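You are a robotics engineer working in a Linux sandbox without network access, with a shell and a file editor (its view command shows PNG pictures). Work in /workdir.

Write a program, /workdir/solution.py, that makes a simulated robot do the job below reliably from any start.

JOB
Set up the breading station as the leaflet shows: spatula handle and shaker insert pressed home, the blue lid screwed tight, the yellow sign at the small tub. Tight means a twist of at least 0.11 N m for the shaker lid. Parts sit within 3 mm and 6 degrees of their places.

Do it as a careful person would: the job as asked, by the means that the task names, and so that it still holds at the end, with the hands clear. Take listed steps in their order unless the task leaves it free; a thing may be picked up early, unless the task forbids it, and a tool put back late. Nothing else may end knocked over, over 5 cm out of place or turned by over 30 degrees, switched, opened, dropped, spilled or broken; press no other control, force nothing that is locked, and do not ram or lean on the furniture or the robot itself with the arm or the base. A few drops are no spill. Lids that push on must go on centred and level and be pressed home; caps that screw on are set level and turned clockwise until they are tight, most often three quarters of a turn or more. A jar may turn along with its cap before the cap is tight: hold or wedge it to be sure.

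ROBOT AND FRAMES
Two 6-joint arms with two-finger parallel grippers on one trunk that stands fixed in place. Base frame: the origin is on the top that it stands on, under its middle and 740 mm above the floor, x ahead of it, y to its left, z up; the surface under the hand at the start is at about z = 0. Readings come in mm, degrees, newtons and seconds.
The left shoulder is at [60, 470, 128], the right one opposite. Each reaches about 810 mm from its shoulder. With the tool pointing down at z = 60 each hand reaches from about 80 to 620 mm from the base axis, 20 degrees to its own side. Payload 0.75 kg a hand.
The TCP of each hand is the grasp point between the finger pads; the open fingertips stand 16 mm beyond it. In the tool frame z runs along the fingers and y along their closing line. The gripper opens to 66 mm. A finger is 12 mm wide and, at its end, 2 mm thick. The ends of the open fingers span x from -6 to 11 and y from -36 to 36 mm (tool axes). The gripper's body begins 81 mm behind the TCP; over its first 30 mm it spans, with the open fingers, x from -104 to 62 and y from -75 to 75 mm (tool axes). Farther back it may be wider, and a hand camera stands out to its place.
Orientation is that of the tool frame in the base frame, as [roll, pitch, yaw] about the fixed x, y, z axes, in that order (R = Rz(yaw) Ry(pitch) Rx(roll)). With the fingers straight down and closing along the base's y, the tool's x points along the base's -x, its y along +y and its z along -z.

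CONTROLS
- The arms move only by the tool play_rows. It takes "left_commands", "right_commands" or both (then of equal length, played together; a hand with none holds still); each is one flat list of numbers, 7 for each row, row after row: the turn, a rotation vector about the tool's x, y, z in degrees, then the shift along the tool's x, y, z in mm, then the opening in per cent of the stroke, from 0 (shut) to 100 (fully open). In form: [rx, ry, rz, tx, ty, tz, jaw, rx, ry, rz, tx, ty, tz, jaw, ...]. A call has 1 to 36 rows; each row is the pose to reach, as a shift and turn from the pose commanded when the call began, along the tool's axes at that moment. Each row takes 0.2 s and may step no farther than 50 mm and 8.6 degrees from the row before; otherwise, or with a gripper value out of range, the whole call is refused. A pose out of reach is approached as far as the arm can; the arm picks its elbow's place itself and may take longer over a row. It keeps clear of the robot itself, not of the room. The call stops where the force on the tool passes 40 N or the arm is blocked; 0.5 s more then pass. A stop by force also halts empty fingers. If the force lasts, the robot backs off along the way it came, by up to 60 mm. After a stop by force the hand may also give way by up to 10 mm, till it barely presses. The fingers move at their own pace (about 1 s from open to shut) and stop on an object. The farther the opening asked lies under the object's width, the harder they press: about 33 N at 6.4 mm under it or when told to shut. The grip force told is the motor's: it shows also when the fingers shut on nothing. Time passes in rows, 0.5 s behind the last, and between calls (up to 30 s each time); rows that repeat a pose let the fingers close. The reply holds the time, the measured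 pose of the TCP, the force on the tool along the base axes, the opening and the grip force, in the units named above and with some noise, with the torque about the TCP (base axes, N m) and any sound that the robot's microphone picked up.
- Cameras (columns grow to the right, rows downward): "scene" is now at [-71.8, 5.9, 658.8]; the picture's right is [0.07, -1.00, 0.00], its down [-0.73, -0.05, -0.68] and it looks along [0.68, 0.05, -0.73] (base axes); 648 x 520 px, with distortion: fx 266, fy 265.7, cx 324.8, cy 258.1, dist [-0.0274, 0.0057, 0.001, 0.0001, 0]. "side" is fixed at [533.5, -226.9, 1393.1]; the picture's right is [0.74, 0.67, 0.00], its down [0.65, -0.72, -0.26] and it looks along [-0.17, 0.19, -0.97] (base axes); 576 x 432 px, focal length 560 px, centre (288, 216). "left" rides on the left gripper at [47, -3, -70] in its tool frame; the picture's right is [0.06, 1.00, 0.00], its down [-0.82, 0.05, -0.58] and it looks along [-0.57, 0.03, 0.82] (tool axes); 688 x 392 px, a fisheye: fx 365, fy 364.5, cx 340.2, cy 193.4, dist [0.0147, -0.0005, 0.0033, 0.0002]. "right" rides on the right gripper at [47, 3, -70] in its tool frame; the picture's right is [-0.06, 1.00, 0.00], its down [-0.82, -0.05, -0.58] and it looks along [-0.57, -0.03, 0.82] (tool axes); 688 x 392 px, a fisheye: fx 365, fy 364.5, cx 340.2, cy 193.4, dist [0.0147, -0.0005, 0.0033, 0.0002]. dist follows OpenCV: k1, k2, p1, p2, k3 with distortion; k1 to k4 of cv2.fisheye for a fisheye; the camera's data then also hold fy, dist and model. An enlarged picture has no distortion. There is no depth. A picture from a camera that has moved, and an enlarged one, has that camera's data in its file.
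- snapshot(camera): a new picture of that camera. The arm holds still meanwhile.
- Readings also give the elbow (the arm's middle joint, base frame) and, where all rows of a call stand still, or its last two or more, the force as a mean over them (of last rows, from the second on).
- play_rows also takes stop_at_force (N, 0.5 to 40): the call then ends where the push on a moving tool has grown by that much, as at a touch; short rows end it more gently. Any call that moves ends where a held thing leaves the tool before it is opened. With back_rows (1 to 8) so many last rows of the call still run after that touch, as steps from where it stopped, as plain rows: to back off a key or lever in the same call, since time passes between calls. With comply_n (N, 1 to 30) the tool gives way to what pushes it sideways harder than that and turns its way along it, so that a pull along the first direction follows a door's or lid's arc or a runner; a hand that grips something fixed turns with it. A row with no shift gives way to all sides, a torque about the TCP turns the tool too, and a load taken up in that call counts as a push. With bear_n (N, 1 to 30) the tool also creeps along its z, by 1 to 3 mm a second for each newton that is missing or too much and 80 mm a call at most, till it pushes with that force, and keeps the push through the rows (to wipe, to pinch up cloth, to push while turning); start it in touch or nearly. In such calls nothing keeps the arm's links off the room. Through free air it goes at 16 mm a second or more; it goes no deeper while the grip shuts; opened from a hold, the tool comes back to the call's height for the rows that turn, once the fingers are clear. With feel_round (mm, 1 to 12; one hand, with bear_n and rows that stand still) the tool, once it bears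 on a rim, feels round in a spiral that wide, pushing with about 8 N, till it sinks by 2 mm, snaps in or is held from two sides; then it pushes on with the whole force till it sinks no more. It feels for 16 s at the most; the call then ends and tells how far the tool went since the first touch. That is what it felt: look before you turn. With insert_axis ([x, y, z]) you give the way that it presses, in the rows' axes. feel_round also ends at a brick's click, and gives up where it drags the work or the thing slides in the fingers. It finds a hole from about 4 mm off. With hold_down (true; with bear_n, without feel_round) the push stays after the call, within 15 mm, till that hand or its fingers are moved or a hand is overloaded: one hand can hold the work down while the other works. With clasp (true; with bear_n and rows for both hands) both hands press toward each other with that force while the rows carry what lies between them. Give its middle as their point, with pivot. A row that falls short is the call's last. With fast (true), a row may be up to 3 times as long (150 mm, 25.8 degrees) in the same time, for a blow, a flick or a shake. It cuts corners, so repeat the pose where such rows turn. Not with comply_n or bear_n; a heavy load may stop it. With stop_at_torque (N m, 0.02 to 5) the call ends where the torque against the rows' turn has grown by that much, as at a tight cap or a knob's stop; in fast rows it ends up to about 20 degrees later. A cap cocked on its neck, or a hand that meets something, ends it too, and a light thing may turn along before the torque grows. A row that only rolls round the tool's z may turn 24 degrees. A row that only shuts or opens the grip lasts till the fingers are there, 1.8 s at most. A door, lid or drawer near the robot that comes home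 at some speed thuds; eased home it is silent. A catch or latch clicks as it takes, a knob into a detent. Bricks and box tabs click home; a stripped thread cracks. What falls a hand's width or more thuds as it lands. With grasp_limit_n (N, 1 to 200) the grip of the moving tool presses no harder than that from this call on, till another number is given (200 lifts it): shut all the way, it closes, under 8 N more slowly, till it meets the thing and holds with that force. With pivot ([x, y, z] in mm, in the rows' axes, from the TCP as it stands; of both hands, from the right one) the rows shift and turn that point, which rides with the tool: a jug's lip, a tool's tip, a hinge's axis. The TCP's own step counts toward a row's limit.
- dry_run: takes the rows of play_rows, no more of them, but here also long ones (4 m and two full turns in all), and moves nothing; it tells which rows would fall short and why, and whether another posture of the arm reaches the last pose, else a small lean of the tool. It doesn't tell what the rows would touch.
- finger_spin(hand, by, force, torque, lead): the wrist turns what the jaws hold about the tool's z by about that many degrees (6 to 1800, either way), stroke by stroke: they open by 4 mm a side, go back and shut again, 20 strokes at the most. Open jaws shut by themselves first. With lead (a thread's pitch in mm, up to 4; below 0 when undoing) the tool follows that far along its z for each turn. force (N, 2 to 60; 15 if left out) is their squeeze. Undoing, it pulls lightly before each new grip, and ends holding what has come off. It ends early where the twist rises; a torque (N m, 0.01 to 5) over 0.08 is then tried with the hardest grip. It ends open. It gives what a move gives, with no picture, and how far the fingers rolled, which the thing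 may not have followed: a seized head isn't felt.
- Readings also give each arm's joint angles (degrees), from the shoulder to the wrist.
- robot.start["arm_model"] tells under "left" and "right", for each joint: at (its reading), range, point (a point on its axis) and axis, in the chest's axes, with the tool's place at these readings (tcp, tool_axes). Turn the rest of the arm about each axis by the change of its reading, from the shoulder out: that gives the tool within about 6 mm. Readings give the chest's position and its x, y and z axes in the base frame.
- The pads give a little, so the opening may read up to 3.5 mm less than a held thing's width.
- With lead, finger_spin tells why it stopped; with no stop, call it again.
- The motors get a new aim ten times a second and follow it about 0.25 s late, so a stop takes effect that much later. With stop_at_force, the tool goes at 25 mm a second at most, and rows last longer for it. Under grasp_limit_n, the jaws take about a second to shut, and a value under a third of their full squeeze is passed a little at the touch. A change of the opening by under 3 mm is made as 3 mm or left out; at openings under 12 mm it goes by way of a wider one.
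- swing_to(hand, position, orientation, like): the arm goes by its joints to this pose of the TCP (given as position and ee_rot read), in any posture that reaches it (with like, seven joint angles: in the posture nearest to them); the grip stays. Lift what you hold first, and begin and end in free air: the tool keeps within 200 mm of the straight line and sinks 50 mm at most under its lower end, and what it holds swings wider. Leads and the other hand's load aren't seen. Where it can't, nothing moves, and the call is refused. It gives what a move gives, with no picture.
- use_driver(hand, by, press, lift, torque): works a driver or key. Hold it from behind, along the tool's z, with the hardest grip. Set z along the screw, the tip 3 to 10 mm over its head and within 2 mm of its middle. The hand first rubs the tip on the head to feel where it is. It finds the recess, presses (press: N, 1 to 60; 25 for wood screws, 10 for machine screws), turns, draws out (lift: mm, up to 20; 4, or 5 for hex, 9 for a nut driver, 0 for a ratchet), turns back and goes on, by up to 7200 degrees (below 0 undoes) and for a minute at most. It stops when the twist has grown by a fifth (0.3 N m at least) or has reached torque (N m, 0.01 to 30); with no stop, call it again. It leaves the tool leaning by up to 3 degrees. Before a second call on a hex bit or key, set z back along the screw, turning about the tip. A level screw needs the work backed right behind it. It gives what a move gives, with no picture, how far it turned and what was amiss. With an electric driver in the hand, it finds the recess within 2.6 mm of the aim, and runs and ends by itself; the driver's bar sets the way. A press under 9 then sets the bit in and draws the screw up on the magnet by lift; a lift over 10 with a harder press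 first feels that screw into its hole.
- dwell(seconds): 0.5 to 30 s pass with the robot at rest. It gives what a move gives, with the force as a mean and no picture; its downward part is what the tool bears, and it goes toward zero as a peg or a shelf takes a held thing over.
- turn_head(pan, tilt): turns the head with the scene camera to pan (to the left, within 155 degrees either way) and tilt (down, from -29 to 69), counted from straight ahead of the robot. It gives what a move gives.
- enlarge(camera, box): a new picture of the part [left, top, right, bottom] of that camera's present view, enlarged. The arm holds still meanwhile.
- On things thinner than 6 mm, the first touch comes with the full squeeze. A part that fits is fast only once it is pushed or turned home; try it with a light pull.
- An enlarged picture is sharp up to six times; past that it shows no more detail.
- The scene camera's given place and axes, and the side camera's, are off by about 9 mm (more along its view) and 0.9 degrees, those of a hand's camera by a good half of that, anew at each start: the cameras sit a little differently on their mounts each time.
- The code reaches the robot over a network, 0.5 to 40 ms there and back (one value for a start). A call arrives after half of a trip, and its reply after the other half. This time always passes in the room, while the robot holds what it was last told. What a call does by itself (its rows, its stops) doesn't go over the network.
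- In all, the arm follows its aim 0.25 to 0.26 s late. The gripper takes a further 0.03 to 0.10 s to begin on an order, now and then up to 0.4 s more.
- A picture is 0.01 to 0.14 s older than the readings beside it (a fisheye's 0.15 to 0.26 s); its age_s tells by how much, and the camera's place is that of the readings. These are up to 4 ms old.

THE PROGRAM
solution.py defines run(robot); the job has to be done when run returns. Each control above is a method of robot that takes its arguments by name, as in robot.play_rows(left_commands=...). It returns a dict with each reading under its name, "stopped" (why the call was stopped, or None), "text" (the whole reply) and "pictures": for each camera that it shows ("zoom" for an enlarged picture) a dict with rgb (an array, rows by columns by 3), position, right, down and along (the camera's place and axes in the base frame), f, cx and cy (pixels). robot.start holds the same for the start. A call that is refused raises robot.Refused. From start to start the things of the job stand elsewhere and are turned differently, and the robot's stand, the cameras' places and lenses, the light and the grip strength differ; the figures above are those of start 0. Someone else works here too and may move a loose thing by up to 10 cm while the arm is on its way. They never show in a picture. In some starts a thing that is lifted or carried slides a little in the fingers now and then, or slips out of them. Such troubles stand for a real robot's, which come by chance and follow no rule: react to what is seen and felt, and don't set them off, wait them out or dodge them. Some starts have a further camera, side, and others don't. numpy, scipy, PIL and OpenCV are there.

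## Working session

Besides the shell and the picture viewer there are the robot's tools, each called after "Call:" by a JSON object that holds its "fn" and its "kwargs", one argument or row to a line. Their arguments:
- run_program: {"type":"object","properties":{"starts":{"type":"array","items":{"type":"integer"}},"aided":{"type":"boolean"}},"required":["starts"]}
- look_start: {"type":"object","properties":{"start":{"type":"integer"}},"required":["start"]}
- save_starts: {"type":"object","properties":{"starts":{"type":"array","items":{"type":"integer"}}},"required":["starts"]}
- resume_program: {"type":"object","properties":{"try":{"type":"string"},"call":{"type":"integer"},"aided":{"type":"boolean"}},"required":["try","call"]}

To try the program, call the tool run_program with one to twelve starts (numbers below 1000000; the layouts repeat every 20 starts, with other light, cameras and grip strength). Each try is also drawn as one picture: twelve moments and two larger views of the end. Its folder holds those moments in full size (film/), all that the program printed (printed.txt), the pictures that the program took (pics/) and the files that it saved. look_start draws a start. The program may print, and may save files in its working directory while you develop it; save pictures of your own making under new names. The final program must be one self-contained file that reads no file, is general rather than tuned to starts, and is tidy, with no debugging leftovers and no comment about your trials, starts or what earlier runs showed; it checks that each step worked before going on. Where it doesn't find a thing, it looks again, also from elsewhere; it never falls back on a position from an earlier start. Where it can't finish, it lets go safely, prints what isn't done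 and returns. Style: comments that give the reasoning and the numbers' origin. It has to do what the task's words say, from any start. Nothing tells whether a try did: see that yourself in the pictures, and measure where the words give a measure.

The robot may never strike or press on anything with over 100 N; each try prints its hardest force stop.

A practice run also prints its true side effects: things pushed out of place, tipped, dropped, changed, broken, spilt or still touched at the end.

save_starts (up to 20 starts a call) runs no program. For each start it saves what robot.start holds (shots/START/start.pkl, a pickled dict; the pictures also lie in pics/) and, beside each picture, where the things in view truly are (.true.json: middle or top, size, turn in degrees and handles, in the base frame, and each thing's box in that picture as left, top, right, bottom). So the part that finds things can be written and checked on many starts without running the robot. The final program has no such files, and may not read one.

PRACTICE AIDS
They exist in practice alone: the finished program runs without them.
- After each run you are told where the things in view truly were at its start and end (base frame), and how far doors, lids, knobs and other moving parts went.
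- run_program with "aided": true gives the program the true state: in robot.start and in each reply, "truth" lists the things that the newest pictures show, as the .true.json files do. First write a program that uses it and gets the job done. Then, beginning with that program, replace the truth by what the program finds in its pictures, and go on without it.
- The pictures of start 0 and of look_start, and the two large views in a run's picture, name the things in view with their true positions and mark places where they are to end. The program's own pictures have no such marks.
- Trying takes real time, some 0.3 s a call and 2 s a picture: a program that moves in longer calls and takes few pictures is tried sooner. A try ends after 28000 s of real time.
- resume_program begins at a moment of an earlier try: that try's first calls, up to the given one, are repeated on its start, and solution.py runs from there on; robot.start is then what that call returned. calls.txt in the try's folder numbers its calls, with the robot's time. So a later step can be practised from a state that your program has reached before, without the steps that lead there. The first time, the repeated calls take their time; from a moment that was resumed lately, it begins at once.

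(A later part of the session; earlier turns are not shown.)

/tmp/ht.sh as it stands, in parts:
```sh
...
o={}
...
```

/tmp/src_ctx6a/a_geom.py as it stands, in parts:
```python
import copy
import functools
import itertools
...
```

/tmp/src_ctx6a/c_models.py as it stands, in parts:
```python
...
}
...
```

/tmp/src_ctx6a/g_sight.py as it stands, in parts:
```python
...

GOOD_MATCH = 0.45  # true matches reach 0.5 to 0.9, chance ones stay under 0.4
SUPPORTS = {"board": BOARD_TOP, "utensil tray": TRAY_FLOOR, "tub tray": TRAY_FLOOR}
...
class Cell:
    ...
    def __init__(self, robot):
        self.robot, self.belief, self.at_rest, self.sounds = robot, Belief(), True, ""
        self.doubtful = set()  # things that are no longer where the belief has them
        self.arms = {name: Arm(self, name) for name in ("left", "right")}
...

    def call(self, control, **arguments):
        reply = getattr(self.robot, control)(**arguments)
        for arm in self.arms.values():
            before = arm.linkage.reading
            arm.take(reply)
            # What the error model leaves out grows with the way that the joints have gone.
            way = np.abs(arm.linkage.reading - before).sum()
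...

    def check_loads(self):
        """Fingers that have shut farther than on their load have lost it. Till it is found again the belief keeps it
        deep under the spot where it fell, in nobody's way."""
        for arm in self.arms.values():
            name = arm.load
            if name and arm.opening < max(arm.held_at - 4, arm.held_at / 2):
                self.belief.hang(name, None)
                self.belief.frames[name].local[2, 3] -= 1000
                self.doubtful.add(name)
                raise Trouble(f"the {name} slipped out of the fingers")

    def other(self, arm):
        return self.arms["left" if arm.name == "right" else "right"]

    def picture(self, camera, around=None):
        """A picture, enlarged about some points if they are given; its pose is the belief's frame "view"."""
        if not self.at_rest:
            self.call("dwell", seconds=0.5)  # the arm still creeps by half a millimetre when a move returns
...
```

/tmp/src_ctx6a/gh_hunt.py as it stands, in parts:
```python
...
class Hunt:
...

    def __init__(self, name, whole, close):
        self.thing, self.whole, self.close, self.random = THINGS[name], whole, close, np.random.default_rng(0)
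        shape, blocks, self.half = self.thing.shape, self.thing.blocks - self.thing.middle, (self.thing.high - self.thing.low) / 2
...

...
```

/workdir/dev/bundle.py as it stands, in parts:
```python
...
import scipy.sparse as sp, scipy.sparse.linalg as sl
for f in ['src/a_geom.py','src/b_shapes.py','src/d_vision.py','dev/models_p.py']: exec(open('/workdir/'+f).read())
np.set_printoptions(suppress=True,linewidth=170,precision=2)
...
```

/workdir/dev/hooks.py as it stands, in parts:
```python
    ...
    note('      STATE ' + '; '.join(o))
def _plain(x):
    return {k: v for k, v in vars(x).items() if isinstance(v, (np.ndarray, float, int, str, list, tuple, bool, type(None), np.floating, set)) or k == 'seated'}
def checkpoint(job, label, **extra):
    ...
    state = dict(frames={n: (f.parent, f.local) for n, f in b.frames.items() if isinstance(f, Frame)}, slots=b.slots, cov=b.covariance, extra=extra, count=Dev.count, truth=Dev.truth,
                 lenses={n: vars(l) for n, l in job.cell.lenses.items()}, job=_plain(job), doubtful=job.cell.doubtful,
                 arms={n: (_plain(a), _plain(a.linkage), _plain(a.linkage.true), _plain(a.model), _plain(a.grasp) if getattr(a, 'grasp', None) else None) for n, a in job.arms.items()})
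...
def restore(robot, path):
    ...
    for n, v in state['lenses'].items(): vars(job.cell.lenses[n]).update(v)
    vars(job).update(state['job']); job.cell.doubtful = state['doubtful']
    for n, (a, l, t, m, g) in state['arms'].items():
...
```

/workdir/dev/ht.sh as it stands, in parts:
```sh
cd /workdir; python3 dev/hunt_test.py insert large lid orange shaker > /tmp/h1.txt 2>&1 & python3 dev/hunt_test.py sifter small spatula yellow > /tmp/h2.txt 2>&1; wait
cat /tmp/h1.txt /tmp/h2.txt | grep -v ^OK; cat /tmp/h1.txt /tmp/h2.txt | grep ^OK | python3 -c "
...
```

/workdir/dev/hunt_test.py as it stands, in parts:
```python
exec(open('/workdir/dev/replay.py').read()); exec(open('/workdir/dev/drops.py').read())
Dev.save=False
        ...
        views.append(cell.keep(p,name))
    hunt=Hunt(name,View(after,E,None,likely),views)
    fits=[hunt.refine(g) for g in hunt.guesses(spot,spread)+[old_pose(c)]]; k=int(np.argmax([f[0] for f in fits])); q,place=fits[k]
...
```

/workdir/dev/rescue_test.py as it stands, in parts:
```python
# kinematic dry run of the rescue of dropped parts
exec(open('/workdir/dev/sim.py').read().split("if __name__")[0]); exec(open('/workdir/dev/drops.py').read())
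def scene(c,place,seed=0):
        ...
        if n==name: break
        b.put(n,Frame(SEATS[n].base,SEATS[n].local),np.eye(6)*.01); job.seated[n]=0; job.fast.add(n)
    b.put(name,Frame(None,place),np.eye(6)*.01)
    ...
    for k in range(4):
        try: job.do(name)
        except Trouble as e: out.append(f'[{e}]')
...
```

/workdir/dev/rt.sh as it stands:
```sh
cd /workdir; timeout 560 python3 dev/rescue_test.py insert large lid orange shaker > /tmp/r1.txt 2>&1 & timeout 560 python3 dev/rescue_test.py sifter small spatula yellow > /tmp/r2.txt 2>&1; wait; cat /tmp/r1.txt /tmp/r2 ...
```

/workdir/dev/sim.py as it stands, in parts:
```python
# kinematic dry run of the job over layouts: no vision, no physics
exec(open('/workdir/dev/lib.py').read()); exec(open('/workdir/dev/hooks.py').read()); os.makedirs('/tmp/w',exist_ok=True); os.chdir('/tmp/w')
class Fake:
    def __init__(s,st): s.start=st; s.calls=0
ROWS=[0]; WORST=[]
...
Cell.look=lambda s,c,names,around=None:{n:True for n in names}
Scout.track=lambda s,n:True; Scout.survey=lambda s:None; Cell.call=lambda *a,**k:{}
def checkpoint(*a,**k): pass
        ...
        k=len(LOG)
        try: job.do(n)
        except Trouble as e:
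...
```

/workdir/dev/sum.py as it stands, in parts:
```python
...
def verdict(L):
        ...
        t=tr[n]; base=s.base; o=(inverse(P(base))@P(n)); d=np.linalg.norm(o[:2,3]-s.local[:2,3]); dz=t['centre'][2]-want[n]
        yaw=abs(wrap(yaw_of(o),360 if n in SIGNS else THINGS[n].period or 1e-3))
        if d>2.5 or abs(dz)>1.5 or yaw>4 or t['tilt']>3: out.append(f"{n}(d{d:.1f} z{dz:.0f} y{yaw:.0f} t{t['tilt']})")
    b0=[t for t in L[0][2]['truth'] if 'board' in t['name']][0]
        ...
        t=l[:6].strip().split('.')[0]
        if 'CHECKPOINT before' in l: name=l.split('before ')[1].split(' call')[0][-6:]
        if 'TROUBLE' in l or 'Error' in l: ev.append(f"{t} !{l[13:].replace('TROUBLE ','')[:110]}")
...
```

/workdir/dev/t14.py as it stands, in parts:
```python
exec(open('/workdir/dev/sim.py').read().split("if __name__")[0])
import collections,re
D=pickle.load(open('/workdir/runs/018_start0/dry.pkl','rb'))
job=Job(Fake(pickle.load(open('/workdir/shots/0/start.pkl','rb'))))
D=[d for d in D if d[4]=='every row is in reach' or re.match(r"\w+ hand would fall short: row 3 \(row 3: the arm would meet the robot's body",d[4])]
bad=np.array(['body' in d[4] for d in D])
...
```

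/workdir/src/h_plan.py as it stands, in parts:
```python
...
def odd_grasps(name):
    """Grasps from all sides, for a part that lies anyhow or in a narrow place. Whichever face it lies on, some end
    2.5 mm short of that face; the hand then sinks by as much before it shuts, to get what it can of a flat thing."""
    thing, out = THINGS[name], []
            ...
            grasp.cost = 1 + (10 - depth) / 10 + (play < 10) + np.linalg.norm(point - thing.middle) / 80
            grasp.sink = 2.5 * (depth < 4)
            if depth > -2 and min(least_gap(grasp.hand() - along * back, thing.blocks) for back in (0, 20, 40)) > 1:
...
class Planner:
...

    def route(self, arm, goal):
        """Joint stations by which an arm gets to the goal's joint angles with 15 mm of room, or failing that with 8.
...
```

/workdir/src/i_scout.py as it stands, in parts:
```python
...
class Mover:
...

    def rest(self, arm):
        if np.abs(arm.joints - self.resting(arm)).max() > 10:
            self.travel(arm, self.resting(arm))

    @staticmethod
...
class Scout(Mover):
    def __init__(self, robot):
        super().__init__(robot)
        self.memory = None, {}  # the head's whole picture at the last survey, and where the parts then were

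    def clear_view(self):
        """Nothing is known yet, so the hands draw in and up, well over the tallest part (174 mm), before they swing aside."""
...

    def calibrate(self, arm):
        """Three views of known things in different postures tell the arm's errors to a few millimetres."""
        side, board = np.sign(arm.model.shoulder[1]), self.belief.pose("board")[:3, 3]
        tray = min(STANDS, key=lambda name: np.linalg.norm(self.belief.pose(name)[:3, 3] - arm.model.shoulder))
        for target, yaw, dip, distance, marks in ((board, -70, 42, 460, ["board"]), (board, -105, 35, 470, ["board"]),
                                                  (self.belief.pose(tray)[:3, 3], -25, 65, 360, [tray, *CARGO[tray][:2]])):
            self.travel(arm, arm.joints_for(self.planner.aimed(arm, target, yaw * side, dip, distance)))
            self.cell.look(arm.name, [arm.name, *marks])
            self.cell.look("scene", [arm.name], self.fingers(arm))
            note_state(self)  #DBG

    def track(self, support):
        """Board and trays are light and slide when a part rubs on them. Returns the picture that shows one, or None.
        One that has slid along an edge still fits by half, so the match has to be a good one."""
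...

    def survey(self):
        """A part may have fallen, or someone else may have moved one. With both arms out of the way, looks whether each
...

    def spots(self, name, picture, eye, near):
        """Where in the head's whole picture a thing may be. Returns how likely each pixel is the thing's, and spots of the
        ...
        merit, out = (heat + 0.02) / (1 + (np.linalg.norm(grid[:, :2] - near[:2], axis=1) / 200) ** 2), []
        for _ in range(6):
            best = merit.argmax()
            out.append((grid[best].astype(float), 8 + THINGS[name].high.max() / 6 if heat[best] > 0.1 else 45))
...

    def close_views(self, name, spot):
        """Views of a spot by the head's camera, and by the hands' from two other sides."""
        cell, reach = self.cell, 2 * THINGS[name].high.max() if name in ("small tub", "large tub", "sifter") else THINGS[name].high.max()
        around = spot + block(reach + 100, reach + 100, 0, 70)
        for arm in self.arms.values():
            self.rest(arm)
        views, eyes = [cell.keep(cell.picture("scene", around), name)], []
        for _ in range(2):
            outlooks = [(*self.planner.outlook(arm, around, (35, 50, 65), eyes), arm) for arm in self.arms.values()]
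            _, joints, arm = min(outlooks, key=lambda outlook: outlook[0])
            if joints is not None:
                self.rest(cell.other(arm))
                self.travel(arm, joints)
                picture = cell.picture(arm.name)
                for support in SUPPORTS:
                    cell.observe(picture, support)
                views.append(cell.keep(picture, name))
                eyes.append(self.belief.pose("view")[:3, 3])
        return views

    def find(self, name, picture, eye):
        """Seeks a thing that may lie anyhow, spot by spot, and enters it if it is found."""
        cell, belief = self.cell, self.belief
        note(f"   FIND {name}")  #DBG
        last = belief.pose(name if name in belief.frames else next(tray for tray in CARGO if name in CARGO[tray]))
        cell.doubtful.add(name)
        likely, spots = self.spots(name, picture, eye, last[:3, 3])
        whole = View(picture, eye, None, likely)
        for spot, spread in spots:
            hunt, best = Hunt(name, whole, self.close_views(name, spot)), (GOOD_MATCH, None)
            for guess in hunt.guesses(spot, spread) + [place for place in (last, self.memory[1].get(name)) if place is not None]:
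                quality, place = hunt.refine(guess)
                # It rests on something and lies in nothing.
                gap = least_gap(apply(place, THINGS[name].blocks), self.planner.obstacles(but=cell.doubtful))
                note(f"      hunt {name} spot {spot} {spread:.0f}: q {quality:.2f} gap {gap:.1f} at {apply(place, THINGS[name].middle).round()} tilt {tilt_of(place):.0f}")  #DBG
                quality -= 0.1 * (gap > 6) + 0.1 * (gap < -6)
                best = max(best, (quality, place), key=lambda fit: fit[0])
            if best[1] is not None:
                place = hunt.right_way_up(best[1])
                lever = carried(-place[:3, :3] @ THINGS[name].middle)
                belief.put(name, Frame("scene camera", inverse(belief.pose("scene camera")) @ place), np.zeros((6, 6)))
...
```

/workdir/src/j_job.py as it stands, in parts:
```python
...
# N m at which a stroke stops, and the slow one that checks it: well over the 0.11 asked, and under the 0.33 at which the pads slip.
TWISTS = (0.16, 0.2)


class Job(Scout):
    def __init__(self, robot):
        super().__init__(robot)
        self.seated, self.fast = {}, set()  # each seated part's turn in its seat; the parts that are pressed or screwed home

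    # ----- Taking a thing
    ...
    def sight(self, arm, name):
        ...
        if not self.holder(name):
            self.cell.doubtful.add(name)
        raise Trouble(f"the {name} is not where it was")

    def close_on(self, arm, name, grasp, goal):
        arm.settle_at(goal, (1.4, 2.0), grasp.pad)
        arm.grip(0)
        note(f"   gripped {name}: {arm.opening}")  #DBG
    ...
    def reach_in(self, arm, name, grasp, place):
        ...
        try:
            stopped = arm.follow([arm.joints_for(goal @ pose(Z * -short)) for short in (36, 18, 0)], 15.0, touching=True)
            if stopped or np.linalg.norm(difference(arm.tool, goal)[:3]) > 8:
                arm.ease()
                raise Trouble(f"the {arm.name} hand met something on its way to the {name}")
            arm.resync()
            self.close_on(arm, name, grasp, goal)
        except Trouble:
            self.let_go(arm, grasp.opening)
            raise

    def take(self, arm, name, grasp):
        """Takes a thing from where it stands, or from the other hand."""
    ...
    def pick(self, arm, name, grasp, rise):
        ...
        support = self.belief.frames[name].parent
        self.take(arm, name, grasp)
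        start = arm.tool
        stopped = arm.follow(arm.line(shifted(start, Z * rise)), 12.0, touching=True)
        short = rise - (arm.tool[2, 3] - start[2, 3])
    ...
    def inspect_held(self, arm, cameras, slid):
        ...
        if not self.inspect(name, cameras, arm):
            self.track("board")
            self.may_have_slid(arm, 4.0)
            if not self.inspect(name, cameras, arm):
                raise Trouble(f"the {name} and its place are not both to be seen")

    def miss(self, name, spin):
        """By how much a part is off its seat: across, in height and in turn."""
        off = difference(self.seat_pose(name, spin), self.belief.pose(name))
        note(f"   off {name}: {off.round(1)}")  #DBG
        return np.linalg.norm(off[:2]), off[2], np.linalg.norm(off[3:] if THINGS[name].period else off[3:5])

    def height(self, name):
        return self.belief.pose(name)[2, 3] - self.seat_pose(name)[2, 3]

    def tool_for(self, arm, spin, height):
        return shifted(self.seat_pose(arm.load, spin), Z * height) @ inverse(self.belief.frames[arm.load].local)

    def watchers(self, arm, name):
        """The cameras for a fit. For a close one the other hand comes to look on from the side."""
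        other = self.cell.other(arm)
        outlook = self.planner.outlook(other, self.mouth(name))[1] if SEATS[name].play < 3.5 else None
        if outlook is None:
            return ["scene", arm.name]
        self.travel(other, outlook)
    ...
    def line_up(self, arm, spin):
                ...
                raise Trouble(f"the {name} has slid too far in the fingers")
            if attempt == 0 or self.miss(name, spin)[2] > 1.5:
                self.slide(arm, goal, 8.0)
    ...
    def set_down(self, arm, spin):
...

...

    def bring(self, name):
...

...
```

```bash
cd /workdir && cat > /tmp/ed.py <<'EOF'
exec(open('/workdir/dev/sub.py').read())
sub('src/a_geom.py','import copy\n','import collections\nimport contextlib\nimport copy\n')
f='src/g_sight.py'
sub(f,'''        reply = getattr(self.robot, control)(**arguments)
''','''        try:
            reply = getattr(self.robot, control)(**arguments)
        except self.robot.Refused as refusal:
            raise Trouble(f"{control} was refused: {refusal}") from refusal
''')
cut(f,'    def check_loads(','    def other(','''    def check_loads(self):
        """Fingers that have shut farther than on their load have lost it. Till it is found again the belief has it
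        on the ground straight below."""
        for arm in self.arms.values():
            name = arm.load
            if name and arm.opening < max(arm.held_at - 4, arm.held_at / 2):
                self.belief.hang(name, None)
                corners = self.corners(name)
                self.belief.frames[name].local[2, 3] -= corners[:, 2].min() - self.ground(corners).max()
                self.lose(name)
                raise Trouble(f"the {name} slipped out of the fingers")

    def lose(self, name):
        if name not in self.doubtful:
            self.doubtful.append(name)

''')
sub(f,'self.doubtful = set()  # things that are no longer where the belief has them','self.doubtful = []  # things that are no longer where the belief has them, in the order in which they went')

f='src/h_plan.py'
sub(f,"grasp.sink = 2.5 * (depth < 4)","grasp.sink = 3.5 * (depth < 4)")
sub(f,"the hand then sinks by as much before it shuts, to get what it can of a flat thing.","the hand then sinks till it touches before it shuts, to get what it can of a flat thing.")
sub(f,'''    def route(self''','''    def parking(self, arm):
        """The tool's pose for setting its load down on a free spot: upright if that can be, else with the fingers upright."""
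        local, obstacles = self.belief.frames[arm.load].local, self.obstacles(arm=self.cell.other(arm))
        load, options = apply(local, THINGS[arm.load].blocks), []
        for x, y, yaw, upright in itertools.product((190, 260, 330), range(-420, 421, 70), range(0, 360, 45), (True, False)):
            tool = flat_pose(x, y, 0, yaw) @ inverse(local) if upright else tool_down((x, y, 0), yaw)
            corners = apply(tool, load).reshape(-1, 3)
            tool = shifted(tool, Z * (self.cell.ground(corners).max() - corners[:, 2].min()))
            postures = [arm.joints_for(t) for t in (tool, shifted(tool, Z * 20), tool @ BACK)]
            if arm.within(tool, 570):
                options.append((max(map(arm.strain, postures)) + 3 * (not upright) + abs(y - arm.tool[1, 3]) / 200, tool, postures))

        def surcharge(option):
            down, above, _ = option[2]
            return 0.0 if self.room(arm, above, STROKE, obstacles, load) > 12 and self.room(arm, down, STROKE, obstacles) > 0 else np.inf

        option = cheapest(options, surcharge)[1]
        if option is None:
            raise Trouble(f"there is no free spot for the {arm.load}")
        return option[1]

    def route(self''')

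f='src/i_scout.py'
sub(f,'''    def rest(self, arm):
        if np.abs(arm.joints - self.resting(arm)).max() > 10:
            self.travel(arm, self.resting(arm))
''','''    def is_resting(self, arm):
        return np.abs(arm.joints - self.resting(arm)).max() < 10

    def rest(self, *arms):
        """Of two arms, one may be in the other's way; that one then goes second."""
        for arm in arms[:-1]:
            with contextlib.suppress(Trouble):
                self.rest(arm)
        for arm in arms[::-1]:
            if not self.is_resting(arm):
                self.travel(arm, self.resting(arm))
''')
sub(f,'''        self.memory = None, {}  # the head's whole picture at the last survey, and where the parts then were
''','''        self.memory = None, {}  # the head's whole picture at the last survey, and where the parts then were
        self.misses = collections.Counter()  # hunts in a row that did not find a part
''')
cut(f,'    def calibrate(','    def track(','''    def calibrate(self, arm):
        """Three views of known things in different postures tell the arm's errors to a few millimetres."""
        side, board = np.sign(arm.model.shoulder[1]), self.belief.pose("board")[:3, 3]
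        tray = min(STANDS, key=lambda name: np.linalg.norm(self.belief.pose(name)[:3, 3] - arm.model.shoulder))
        for target, yaw, dip, distance, marks in ((board, -70, 42, 460, ["board"]), (board, -105, 35, 470, ["board"]),
                                                  (self.belief.pose(tray)[:3, 3], -25, 65, 360, [tray, *CARGO[tray][:2]])):
            self.travel(arm, arm.joints_for(self.planner.aimed(arm, target, yaw * side, dip, distance)))
            self.cell.look(arm.name, [arm.name, *marks])
            self.cell.look("scene", [arm.name], self.fingers(arm))
            note_state(self)  #DBG
        self.rest(arm)

''')
cut(f,'    def survey(','    def spots(','''    def relocate(self, support):
        return self.track(support) or self.locate(support, self.belief.pose(support)[:3, 3], 150)

    def survey(self, covered=()):
        """A part may have fallen, or someone else may have moved one. With both arms out of the way, looks whether each
        is where it is believed to be, and seeks those that are not."""
        cell, belief = self.cell, self.belief
        self.rest(*self.arms.values())
        for support in (*SUPPORTS, None):
            picture = support and self.relocate(support)
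            for name in PARTS:
                if name not in belief.frames:
                    cell.lose(name)
                elif name not in (*cell.doubtful, *covered) and belief.root(name) == (support or name):
                    belief.loosen(name, scatter_of(0.7, 0.7, 0, 0, 0, 0.7))
                    if not picture or cell.observe(picture, name) is False:
                        picture = None
                        if cell.observe(cell.picture("scene", cell.corners(name, 20)), name) is False:
                            cell.lose(name)
        whole = cell.picture("scene"), belief.pose("view")
        # What fell may hide what it fell on, so it comes first.
        for name in [name for name in cell.doubtful if self.misses[name] < 3]:
            self.misses[name] = 0 if self.find(name, *whole) else self.misses[name] + 1
        if not cell.doubtful:
            self.memory = whole[0], {name: belief.pose(name) for name in PARTS}
        self.rest(*self.arms.values())

''')
sub(f,"        for _ in range(6):\n            best = merit.argmax()","        for _ in range(4 + 3 * self.misses[name]):\n            best = merit.argmax()")
cut(f,'    def close_views(',None,'''    def close_views(self, name, spot):
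        """Views of a spot by the head's camera, and by the hands' from two other sides, or more after a hunt has failed."""
        cell, reach = self.cell, max(THINGS[name].high - THINGS[name].low) + 100
        around = spot + block(reach, reach, 0, 70)
        self.rest(*self.arms.values())
        views, eyes = [cell.keep(cell.picture("scene", around), name)], []
        for _ in range(2 + self.misses[name]):
            outlooks = [(*self.planner.outlook(arm, around, (35, 50, 65), eyes), arm) for arm in self.arms.values()]
            _, joints, arm = min(outlooks, key=lambda outlook: outlook[0])
            if joints is not None:
                with contextlib.suppress(Trouble):
                    self.rest(cell.other(arm))
                    self.travel(arm, joints)
                    picture = cell.picture(arm.name)
                    for support in SUPPORTS:
                        cell.observe(picture, support)
                    views.append(cell.keep(picture, name))
                    eyes.append(self.belief.pose("view")[:3, 3])
        return views

    def find(self, name, picture, eye):
        """Seeks a thing that may lie anyhow, spot by spot, and enters it. A fair match, as a milky tub may give, counts
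        only if no spot gives a good one. Returns whether it was found."""
        cell, belief = self.cell, self.belief
        note(f"   FIND {name}")  #DBG
        last = belief.pose(name if name in belief.frames else next(tray for tray in CARGO if name in CARGO[tray]))
        likely, spots = self.spots(name, picture, eye, last[:3, 3])
        best = FAIR_MATCH, None
        for spot, spread in spots:
            hunt = Hunt(name, View(picture, eye, None, likely), self.close_views(name, spot), self.misses[name])
            for guess in hunt.guesses(spot, spread) + [place for place in (last, self.memory[1].get(name)) if place is not None]:
                quality, place = hunt.refine(guess)
                # It rests on something and lies in nothing.
                gap = least_gap(apply(place, THINGS[name].blocks), self.planner.obstacles(but=cell.doubtful))
                note(f"      hunt {name} spot {spot} {spread:.0f}: q {quality:.2f} gap {gap:.1f} at {apply(place, THINGS[name].middle).round()} tilt {tilt_of(place):.0f}")  #DBG
                if quality - 0.1 * (abs(gap) > 6) > best[0]:
                    best = quality - 0.1 * (abs(gap) > 6), hunt.right_way_up(place)
            if best[0] > GOOD_MATCH:
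                break
        place = best[1]
        if place is None:
            return False
        riders = [other for other in belief.things() if belief.frames[other].parent == name]
        for rider in riders:
            belief.hang(rider, None)
        lever = carried(-place[:3, :3] @ THINGS[name].middle)
        belief.put(name, Frame("board", inverse(belief.pose("board")) @ place), np.zeros((6, 6)))
        belief.hang(name, None)
        belief.loosen(name, lever @ scatter_of(1.2, 1.2, 1.2, 1.5, 1.5, 1.5) @ lever.T)
        belief.hang(name, cell.support_at(apply(place, THINGS[name].middle)))
        cell.doubtful.remove(name)
        note_found(self, name, best[0])  #DBG
        return True
''')
sub('src/g_sight.py','GOOD_MATCH = 0.45  # true matches reach 0.5 to 0.9, chance ones stay under 0.4','GOOD_MATCH, FAIR_MATCH = 0.45, 0.38  # true matches mostly reach 0.5 to 0.9, chance ones stay under 0.37')
sub('src/gh_hunt.py','''    def __init__(self, name, whole, close):
        self.thing, self.whole, self.close, self.random = THINGS[name], whole, close, np.random.default_rng(0)''','''    def __init__(self, name, whole, close, seed):
        self.thing, self.whole, self.close, self.random = THINGS[name], whole, close, np.random.default_rng(seed)''')
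sub('dev/hunt_test.py',"likely),views)","likely),views,0)")

f='src/j_job.py'
sub(f,'''        self.seated, self.fast = {}, set()  # each seated part's turn in its seat; the parts that are pressed or screwed home
''','''        self.seated, self.fast = {"board"}, set()  # the parts in their seats, and those that are pressed or screwed home
        self.tries, self.setbacks = collections.Counter(), 0  # for each part; and since a hand last took something
''')
sub(f,"            self.cell.doubtful.add(name)\n        raise Trouble(f\"the {name} is not where","            self.cell.lose(name)\n        raise Trouble(f\"the {name} is not where")
sub(f,"        arm.settle_at(goal, (1.4, 2.0), grasp.pad)\n","        arm.settle_at(goal @ pose(Z * grasp.sink), (1.4, 2.0), grasp.pad)\n")
cut(f,"        try:\n            stopped = arm.follow([arm.joints_for(goal @ pose(Z * -short))","    def take(",'''        stopped = arm.follow([arm.joints_for(goal @ pose(Z * -short)) for short in (36, 18, 0)], 15.0, touching=True)
        if stopped or np.linalg.norm(difference(arm.tool, goal)[:3]) > 8:
            arm.ease()
            raise Trouble(f"the {arm.name} hand met something on its way to the {name}")
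        arm.resync()
        self.close_on(arm, name, grasp, goal)

''')
sub(f,'''            self.cell.doubtful.add(name)
            self.let_go(arm, grasp.opening)
''','''            self.cell.lose(name)
''')
sub(f,'''        self.take(arm, name, grasp)
        start = arm.tool
''','''        self.take(arm, name, grasp)
        start, self.setbacks = arm.tool, 0
''')
sub(f,'''    def miss(self, name, spin):
        """By how much a part is off its seat: across, in height and in turn."""
        off = difference(self.seat_pose(name, spin), self.belief.pose(name))
        note(f"   off {name}: {off.round(1)}")  #DBG
        return np.linalg.norm(off[:2]), off[2], np.linalg.norm(off[3:] if THINGS[name].period else off[3:5])
''','''    def spin_of(self, name):
        """Of the turns in its seat that a part's symmetry allows, the one that it is nearest to."""
        yaw = yaw_of(inverse(self.seat_pose(name)) @ self.belief.pose(name))
        return yaw - wrap(yaw, THINGS[name].period or 1e-6)

    def miss(self, name):
        """By how much a part is off its seat: across, in height and in turn."""
        off = difference(self.seat_pose(name, self.spin_of(name)), self.belief.pose(name))
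        note(f"   off {name}: {off.round(1)}")  #DBG
        return np.linalg.norm(off[:2]), off[2], np.linalg.norm(off[3:])

    def sits(self, name, slack=0.0):
        """The job allows 3 mm and 6 degrees. A part that is all the way down is held closer than that across by its seat."""
        across, height, askew = self.miss(name)
        return across < 5 + slack and askew < 5 + slack and -5 < height < 2.5 + slack + (0 if name in self.fast else SEATS[name].loose)
''')
s=open('/workdir/'+f).read().replace('self.miss(name, spin)','self.miss(name)'); open('/workdir/'+f,'w').write(s)
cut(f,"        self.check_seat(name, spin, cameras, arm)","    def bring(",'''        self.track("board")
        if seat.base != "board":
            self.belief.loosen(seat.base, scatter_of(0.5, 0.5, 0, 0.4, 0.4, 0.7))
        if not self.inspect(name, cameras, arm):
            self.cell.lose(name)
            raise Trouble(f"the {name} is not seen in its place")
        if not self.sits(name):
            raise Trouble(f"the {name} does not sit right")
        self.seated.add(name)
        note(f"   SEATED {name} fast {name in self.fast}")  #DBG

    def put_aside(self, arm):
        """Sets a load down gently on a free spot, to be taken anew or to leave the hand empty."""
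        name, tool = arm.load, self.planner.parking(arm)
        self.rest(self.cell.other(arm))
        self.travel(arm, arm.joints_for(shifted(tool, Z * 20)))
        arm.follow(arm.line(tool), 5.0, touching=True)
        arm.ease()
        self.belief.hang(name, None)
        self.cell.lose(name)
        self.let_go(arm, arm.grasp.release)

''')
sub(f,'''            try:
                if arm.follow([arm.joints_for(axis() @ grasp.pose) for grasp in back], 14.0):
                    raise Trouble(f"the {arm.name} hand met something beside the lid")
                self.close_on(arm, "lid", stroke[0], axis() @ stroke[0].pose)
            except Trouble:
                self.let_go(arm, STROKE)
                raise
''','''            if arm.follow([arm.joints_for(axis() @ grasp.pose) for grasp in back], 14.0):
                raise Trouble(f"the {arm.name} hand met something beside the lid")
            self.close_on(arm, "lid", stroke[0], axis() @ stroke[0].pose)
''')
cut(f,"    def do(self, name):",None,'''    def review(self):
        """Takes from the pictures which parts sit in their seats: one may have fallen into its own, or been knocked out."""
        self.survey(covered=["insert"] if "lid" in self.seated else [])
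        for name, seat in SEATS.items():
            if name in self.cell.doubtful:
                continue
            # What was found seated from close by is not doubted over the larger errors of a view from afar.
            if seat.base in self.seated and self.sits(name, 2.0 * (name in self.seated)):
                note(f"   SEATED {name} fast {name in self.fast} by review") if name not in self.seated else 0  #DBG
                self.seated.add(name)
                self.belief.hang(name, seat.base)
            else:
                note(f"NOTE unseated {name}") if name in self.seated else 0  #DBG
                self.seated.discard(name)
                self.fast.discard(name)

    def is_due(self, name):
        """Whether a part is still to be done and can be; the lid has to wait for the insert."""
        needs = ["insert"] if name == "lid" else [SEATS[name].base]
        return not self.is_done(name) and name not in self.cell.doubtful and all(need in self.seated for need in needs)

    def step(self):
        """Goes on with what a hand holds, or else with the first part that is due. Returns False when there is none."""
        holder = next((arm for arm in self.arms.values() if arm.load), None)
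        if holder is None:
            self.review()
            if any(self.misses[name] < 3 for name in self.cell.doubtful):
                return True
        name = holder.load if holder else next((name for name in SEATS if self.is_due(name) and self.tries[name] < TRIES), None)
        if name is None:
            return False
        checkpoint(self, f"before {name} {self.tries[name]}")  #DBG
        self.tries[name] += 1
        if holder and (self.setbacks >= 3 or self.tries[name] > TRIES):
            self.put_aside(holder)
        elif name not in self.seated:
            if holder:
                self.relocate("board")
            self.bring(name)
        if name in self.seated and not self.is_done(name):
            checkpoint(self, f"seated {name}")  #DBG
            if name == "lid":
                self.screw()
            else:
                self.tries[name] += TRIES // 4
                self.push_home(name)
        return True

    def draw_back(self, arm):
        """After a mishap the fingers may be shut on something or stand right at it; they leave it along their length."""
        if arm.load or self.is_resting(arm):
            return
        if arm.jaw == 0 and arm.opening > 0.5:
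            arm.grip(min(arm.opening + 12, STROKE))
        obstacles, joints = self.planner.obstacles(arm=self.cell.other(arm)), arm.joints_for(arm.tool @ BACK)
        now, then = (self.planner.room(arm, posture, arm.opening, obstacles) for posture in (arm.joints, joints))
        if arm.strain(joints) < np.inf and then > min(now, 10) - 1:
            self.slide(arm, arm.tool @ BACK)

    def attempt(self, action):
        """Runs a step and returns what it returns. After a mishap it tells of it, frees the hands and returns True."""
        try:
            return action()
        except (Trouble, np.linalg.LinAlgError) as trouble:
            note(f"TROUBLE {trouble}")  #DBG
            checkpoint(self, f"trouble {self.cell.robot.calls}")  #DBG
            print(trouble)
        self.setbacks += 1
        for arm in self.arms.values():
            with contextlib.suppress(Trouble):
                self.draw_back(arm)
        return True

    def prepare(self):
        self.find_furniture()
        for arm in self.arms.values():
            self.attempt(functools.partial(self.calibrate, arm))
            self.rest(arm)

    def run(self):
        self.clear_view()
        if not all(self.attempt(self.prepare) for _ in range(3)):
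            self.work()
        undone = [name for name in SEATS if not self.is_done(name) or name in self.cell.doubtful]
        print("Not done: " + ", ".join(undone) if undone else "The station is set up.")

    def work(self):
        for _ in range(STEPS):
            if not self.attempt(self.step):
                return
        for arm in self.arms.values():
            if arm.load:
                self.attempt(functools.partial(self.put_aside, arm))
        self.attempt(lambda: self.rest(*self.arms.values()))


def run(robot):
    Job(robot).run()
''')
sub(f,"TWISTS = (0.16, 0.2)\n","TWISTS = (0.16, 0.2)\nTRIES, STEPS = 14, 70  # at most, for one part and in all\n")

f='dev/hooks.py'
sub(f,"def _plain(x):","""def note_found(job, name, q):
    b = job.belief; P = b.pose(name); t, tb = Dev.truth.get(name), Dev.truth.get('board'); o = ''
    if t and tb:
        P2 = flat_pose(*tb['centre'][:2], 0, tb['yaw']) @ inverse(b.pose('board')) @ P
        o = f"truth-est {(np.array(t['centre']) - apply(P2, THINGS[name].middle)).round(1)} tilt {t['tilt']}"
    note(f"NOTE found {name} q {q:.2f} at {apply(P, THINGS[name].middle).round().astype(int)} tilt {tilt_of(P):.0f} {o}")
def _plain(x):""")
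sub(f,"np.floating, set)) or k == 'seated'}","np.floating, set, collections.Counter)) and k != 'memory'}")
sub(f,"job=_plain(job), doubtful","memory=(job.memory[0] and dict(vars(job.memory[0]), maps={}, slopes=None), job.memory[1]), job=_plain(job), doubtful")
sub(f,"job.cell.doubtful = state['doubtful']","""job.cell.doubtful = list(state['doubtful']); job.seated = set(job.seated) | {'board'}
    if state.get('memory', [None])[0]:
        p = Picture.__new__(Picture); vars(p).update(state['memory'][0]); job.memory = p, state['memory'][1]""")
sub('dev/sim.py',"Scout.survey=lambda s:None","Scout.survey=lambda s,**k:s.rest(*s.arms.values())")
EOF
python3 /tmp/ed.py; grep -n "doubtful" src/*.py | grep -v "not in\|in self.cell.doubtful\|lose" ; du -sh runs; df -h /workdir | tail -1
```

```text
src/g_sight.py:20:        self.doubtful = []  # things that are no longer where the belief has them, in the order in which they went
src/g_sight.py:55:            self.doubtful.append(name)
src/i_scout.py:190:        for name in [name for name in cell.doubtful if self.misses[name] < 3]:
src/i_scout.py:192:        if not cell.doubtful:
src/i_scout.py:252:                gap = least_gap(apply(place, THINGS[name].blocks), self.planner.obstacles(but=cell.doubtful))
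src/i_scout.py:269:        cell.doubtful.remove(name)
3.6G	runs
/dev/vda        252G  5.2G   77G   7% /
```

```bash
cd /workdir && cat > /tmp/ed.py <<'EOF'
exec(open('/workdir/dev/sub.py').read())
f='src/j_job.py'
sub(f,'''        if not self.inspect(name, cameras, arm):
            self.cell.lose(name)
            raise Trouble(f"the {name} is not seen in its place")
        if not self.sits(name):
''','''        if not self.inspect(name, cameras, arm) and name not in self.fast:
            self.cell.lose(name)
            raise Trouble(f"the {name} is not seen in its place")
        if not self.sits(name):
''')
cut(f,"    def sits(","    def height(",'''    def sits(self, name):
        """The job allows 3 mm and 6 degrees. A part that is all the way down is held closer than that across by its seat.
        One that was found seated from close by, or has snapped home, is not doubted over a view's errors."""
        (across, height, askew), slack = self.miss(name), 8 if name in self.fast else 2 if name in self.seated else 0
        return across < 5 + slack and askew < 5 + slack and abs(height) < 2.5 + slack + SEATS[name].loose

''')
sub(f,'''            # What was found seated from close by is not doubted over the larger errors of a view from afar.
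            if seat.base in self.seated and self.sits(name, 2.0 * (name in self.seated)):''','''            if seat.base in self.seated and self.sits(name):''')
sub('dev/sum.py',"name=l.split('before ')[1].split(' call')[0][-6:]","name=l.split('before ')[1].split(' call')[0].rstrip(' 0123456789')[-6:]")
sub('dev/sum.py',"360 if n in SIGNS else THINGS[n].period or 1e-3","THINGS[n].period or 1e-3")
sub('dev/sum.py',"or t['tilt']>3:","or t['tilt']>3 and t['tilt']<177 or t['tilt']>177 and 'handle' not in n:")
sub('dev/sim.py',"try: job.do(n)","try: job.step()")
sub('dev/rescue_test.py',"try: job.do(name)","try: job.step()")
sub('dev/rescue_test.py',"job.seated[n]=0","job.seated.add(n)")
sub('dev/sim.py',"job.seated[n]=0","job.seated.add(n)")
sub('dev/sim.py',"s.start=st;","s.start=st; s.Refused=KeyError;")
sub('dev/sim.py',"Scout.track=lambda s,n:True;","Scout.track=lambda s,n:True; Cell.lose=lambda s,n:None;")
EOF
python3 /tmp/ed.py; python3 dev/sim.py 0 17 ; cat > exp/e7.py <<'EOF'
def experiment(robot):
    rng = np.random.default_rng(int(abs(robot.start['left_position'][0] * 10 + robot.start['right_force'][0] * 1000 + robot.start['pictures']['scene']['f'] * 100)))
    for name in SEATS: Dev.drops[name] = [rng.uniform(0.1, 1.0)] if rng.uniform() < 0.7 else []
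    _run(robot)
    if 'truth' in robot.start: robot.snapshot(camera='scene')
EOF
dev/build.sh exp/e7.py
```

```text
0 28s rows 1726 a head inf/3.7 handle 5.1/4.3 shaker 0.3 insert 3.8 lid 1.7 ll tub 0.0 ge tub 0.0! sifter 0.7 w sign 0.0 e sign 0.5 []
17 25s rows 1753 a head 0.3 handle 1.2 shaker 0.0 insert 1.2 lid 0.1 ll tub 0.1 ge tub 0.0 sifter 3.4 w sign 0.0 e sign 0.5 []
2665 solution.py
```

Call:
{"fn": "run_program", "kwargs": {
  "starts": [0,13],
  "aided": true
}}

```text
start 0: the program ran to its end; ended at 3510 s after 1834 calls; force stops 4, the hardest at 42 N; side effects: breading head is still touched; picture: runs/021_start0/film.png
truly, at the start (base frame, mm): breading board middle [373.0, 67.0, 27.0], turned -90.0 degrees; small breading tub middle [269.0, 415.0, 26.0], turned -77.0 degrees; mayo sign middle [287.0, 296.0, 25.0], turned -77.0 degrees; large breading tub middle [432.0, 443.0, 29.0], turned -77.0 degrees; crumbs sign middle [365.0, 314.0, 25.0], turned -77.0 degrees; crumb sifter middle [439.0, -214.0, 33.0], turned -75.0 degrees; spatula head middle [364.0, -344.0, 42.0], turned -75.0 degrees; herb shaker middle [317.0, -225.0, 50.0], turned -75.0 degrees; spatula handle middle [484.0, -321.0, 89.0], turned -75.0 degrees; shaker insert middle [238.0, -251.0, 10.0], turned -75.0 degrees; shaker lid middle [269.0, -346.0, 17.0], turned -75.0 degrees; utensil tray middle [368.0, -279.0, 22.0], turned -75.0 degrees; breading station leaflet middle [623.0, 67.0, 133.0], turned -90.0 degrees; tub tray middle [367.0, 392.0, 7.0], turned -77.0 degrees
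truly, at the end (base frame, mm): breading board middle [311.0, 58.0, 27.0], turned -95.0 degrees; small breading tub middle [299.0, 141.0, 34.0], turned 176.0 degrees; mayo sign middle [279.0, 295.0, 26.0], turned -77.0 degrees; large breading tub middle [160.0, -186.0, 25.0], turned 95.0 degrees; crumbs sign middle [365.0, 314.0, 25.0], turned -77.0 degrees; crumb sifter middle [159.0, -187.0, 33.0], turned 5.0 degrees; spatula head middle [153.0, -583.0, 251.0], turned -40.0 degrees; herb shaker middle [388.0, -22.0, 58.0], turned -5.0 degrees; spatula handle middle [210.0, -638.0, 319.0], turned 140.0 degrees; shaker insert middle [388.0, -22.0, 101.0], turned 148.0 degrees; shaker lid middle [388.0, -22.0, 97.0], turned 171.0 degrees; tub tray middle [367.0, 392.0, 7.0], turned -77.0 degrees
 of reach, approached as far as the arm can
the left arm was stopped on its way: left hand out of reach, approached as far as the arm can
the left arm was stopped on its way: left hand out of reach, approached as far as the arm can
the left arm was stopped on its way: left hand out of reach, approached as far as the arm can
the left arm was stopped on its way: left hand out of reach, approached as far as the arm can
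the left arm was stopped on its way: left hand out of reach, approached as far as the arm can
the left arm was stopped on its way: left hand out of reach, approached as far as the arm can
the left arm was stopped on its way: left hand out of reach, approached as far as the arm can
the left arm was stopped on its way: left hand out of reach, approached as far as the arm can
the left arm was stopped on its way: left hand out of reach, approached as far as the arm can
the left arm was stopped on its way: left hand out of reach, approached as far as the arm can
the left arm was stopped on its way: left hand out of reach, approached as far as the arm can
the left arm was stopped on its way: left hand out of reach, approached as far as the arm can
the left arm was stopped on its way: left hand out of reach, approached as far as the arm can
the left arm was stopped on its way: left hand out of reach, approached as far as the arm can
the left arm was stopped on its way: left hand out of reach, approached as far as the arm can
the left arm was stopped on its way: left hand out of reach, approached as far as the arm can
the left arm was stopped on its way: left hand out of reach, approached as far as the arm can
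the left arm was stopped on its way: left hand out of reach, approached as far as the arm can
the left arm was stopped on its way: left hand out of reach, approached as far as the arm can
the left arm was stopped on its way: left hand out of reach, approached as far as the arm can
the left arm was stopped on its way: left hand out of reach, approached as far as the arm can
the left arm was stopped on its way: left hand out of reach, approached as far as the arm can
the left arm was stopped on its way: left hand out of reach, approached as far as the arm can
the left arm was stopped on its way: left hand out of reach, approached as far as the arm can
the left arm was stopped on its way: left hand out of reach, approached as far as the arm can
Not done: spatula head, spatula handle, large tub, sifter, yellow sign, orange sign
cpu 1033 pictures 598

start 13: the program ran to its end; ended at 1934 s after 1069 calls; force stops 0; side effects: none; picture: runs/021_start13/film.png
truly, at the start (base frame, mm): breading board middle [373.0, 17.0, 27.0], turned -90.0 degrees; small breading tub middle [249.0, 368.0, 26.0], turned -77.0 degrees; mayo sign middle [265.0, 249.0, 25.0], turned -77.0 degrees; large breading tub middle [412.0, 394.0, 29.0], turned -77.0 degrees; crumbs sign middle [343.0, 266.0, 25.0], turned -77.0 degrees; crumb sifter middle [446.0, -232.0, 33.0], turned -78.0 degrees; spatula head middle [365.0, -358.0, 42.0], turned -78.0 degrees; herb shaker middle [324.0, -237.0, 50.0], turned -78.0 degrees; spatula handle middle [487.0, -340.0, 89.0], turned -78.0 degrees; shaker insert middle [244.0, -259.0, 10.0], turned -78.0 degrees; shaker lid middle [271.0, -356.0, 17.0], turned -78.0 degrees; utensil tray middle [372.0, -293.0, 22.0],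 turned -78.0 degrees; breading station leaflet middle [623.0, 17.0, 133.0], turned -90.0 degrees; tub tray middle [347.0, 344.0, 7.0], turned -77.0 degrees
truly, at the end (base frame, mm): breading board middle [375.0, 19.0, 27.0], turned -90.0 degrees; small breading tub middle [356.0, 102.0, 34.0], turned -90.0 degrees; mayo sign middle [272.0, 101.0, 33.0], turned -90.0 degrees; large breading tub middle [356.0, -55.0, 37.0], turned -90.0 degrees; crumbs sign middle [264.0, -2.0, 15.0], turned 3.0 degrees; crumb sifter middle [354.0, -56.0, 45.0], turned -90.0 degrees; spatula head middle [457.0, 104.0, 50.0], turned -90.0 degrees; herb shaker middle [458.0, -54.0, 58.0], turned 0.0 degrees; spatula handle middle [523.0, -190.0, 15.0], turned 3.0 degrees; shaker insert middle [458.0, -54.0, 101.0], turned 166.0 degrees; shaker lid middle [458.0, -54.0, 97.0], turned 98.0 degrees; tub tray middle [346.0, 343.0, 7.0], turned -78.0 degrees
the spatula handle slipped out of the fingers
no hand can bring the spatula handle to its place
no hand can bring the spatula handle to its place
no hand can bring the spatula handle to its place
no hand can bring the spatula handle to its place
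no hand can bring the spatula handle to its place
no hand can bring the spatula handle to its place
no hand can bring the spatula handle to its place
no hand can bring the spatula handle to its place
no hand can bring the spatula handle to its place
no hand can bring the spatula handle to its place
no hand can bring the spatula handle to its place
no hand can bring the spatula handle to its place
no hand can bring the spatula handle to its place
the shaker slipped out of the fingers
the insert slipped out of the fingers
the lid slipped out of the fingers
the lid did not go in
the lid did not go in
the lid did not go in
the right arm was stopped on its way: it lags
the small tub slipped out of the fingers
the large tub slipped out of the fingers
the yellow sign slipped out of the fingers
the orange sign slipped out of the fingers
the fingers did not get the orange sign
no hand can bring the orange sign to its place
no hand can bring the orange sign to its place
no hand can bring the orange sign to its place
no hand can bring the orange sign to its place
no hand can bring the orange sign to its place
no hand can bring the orange sign to its place
no hand can bring the orange sign to its place
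no hand can bring the orange sign to its place
no hand can bring the orange sign to its place
no hand can bring the orange sign to its place
no hand can bring the orange sign to its place
Not done: spatula handle, orange sign
cpu 622 pictures 429
```

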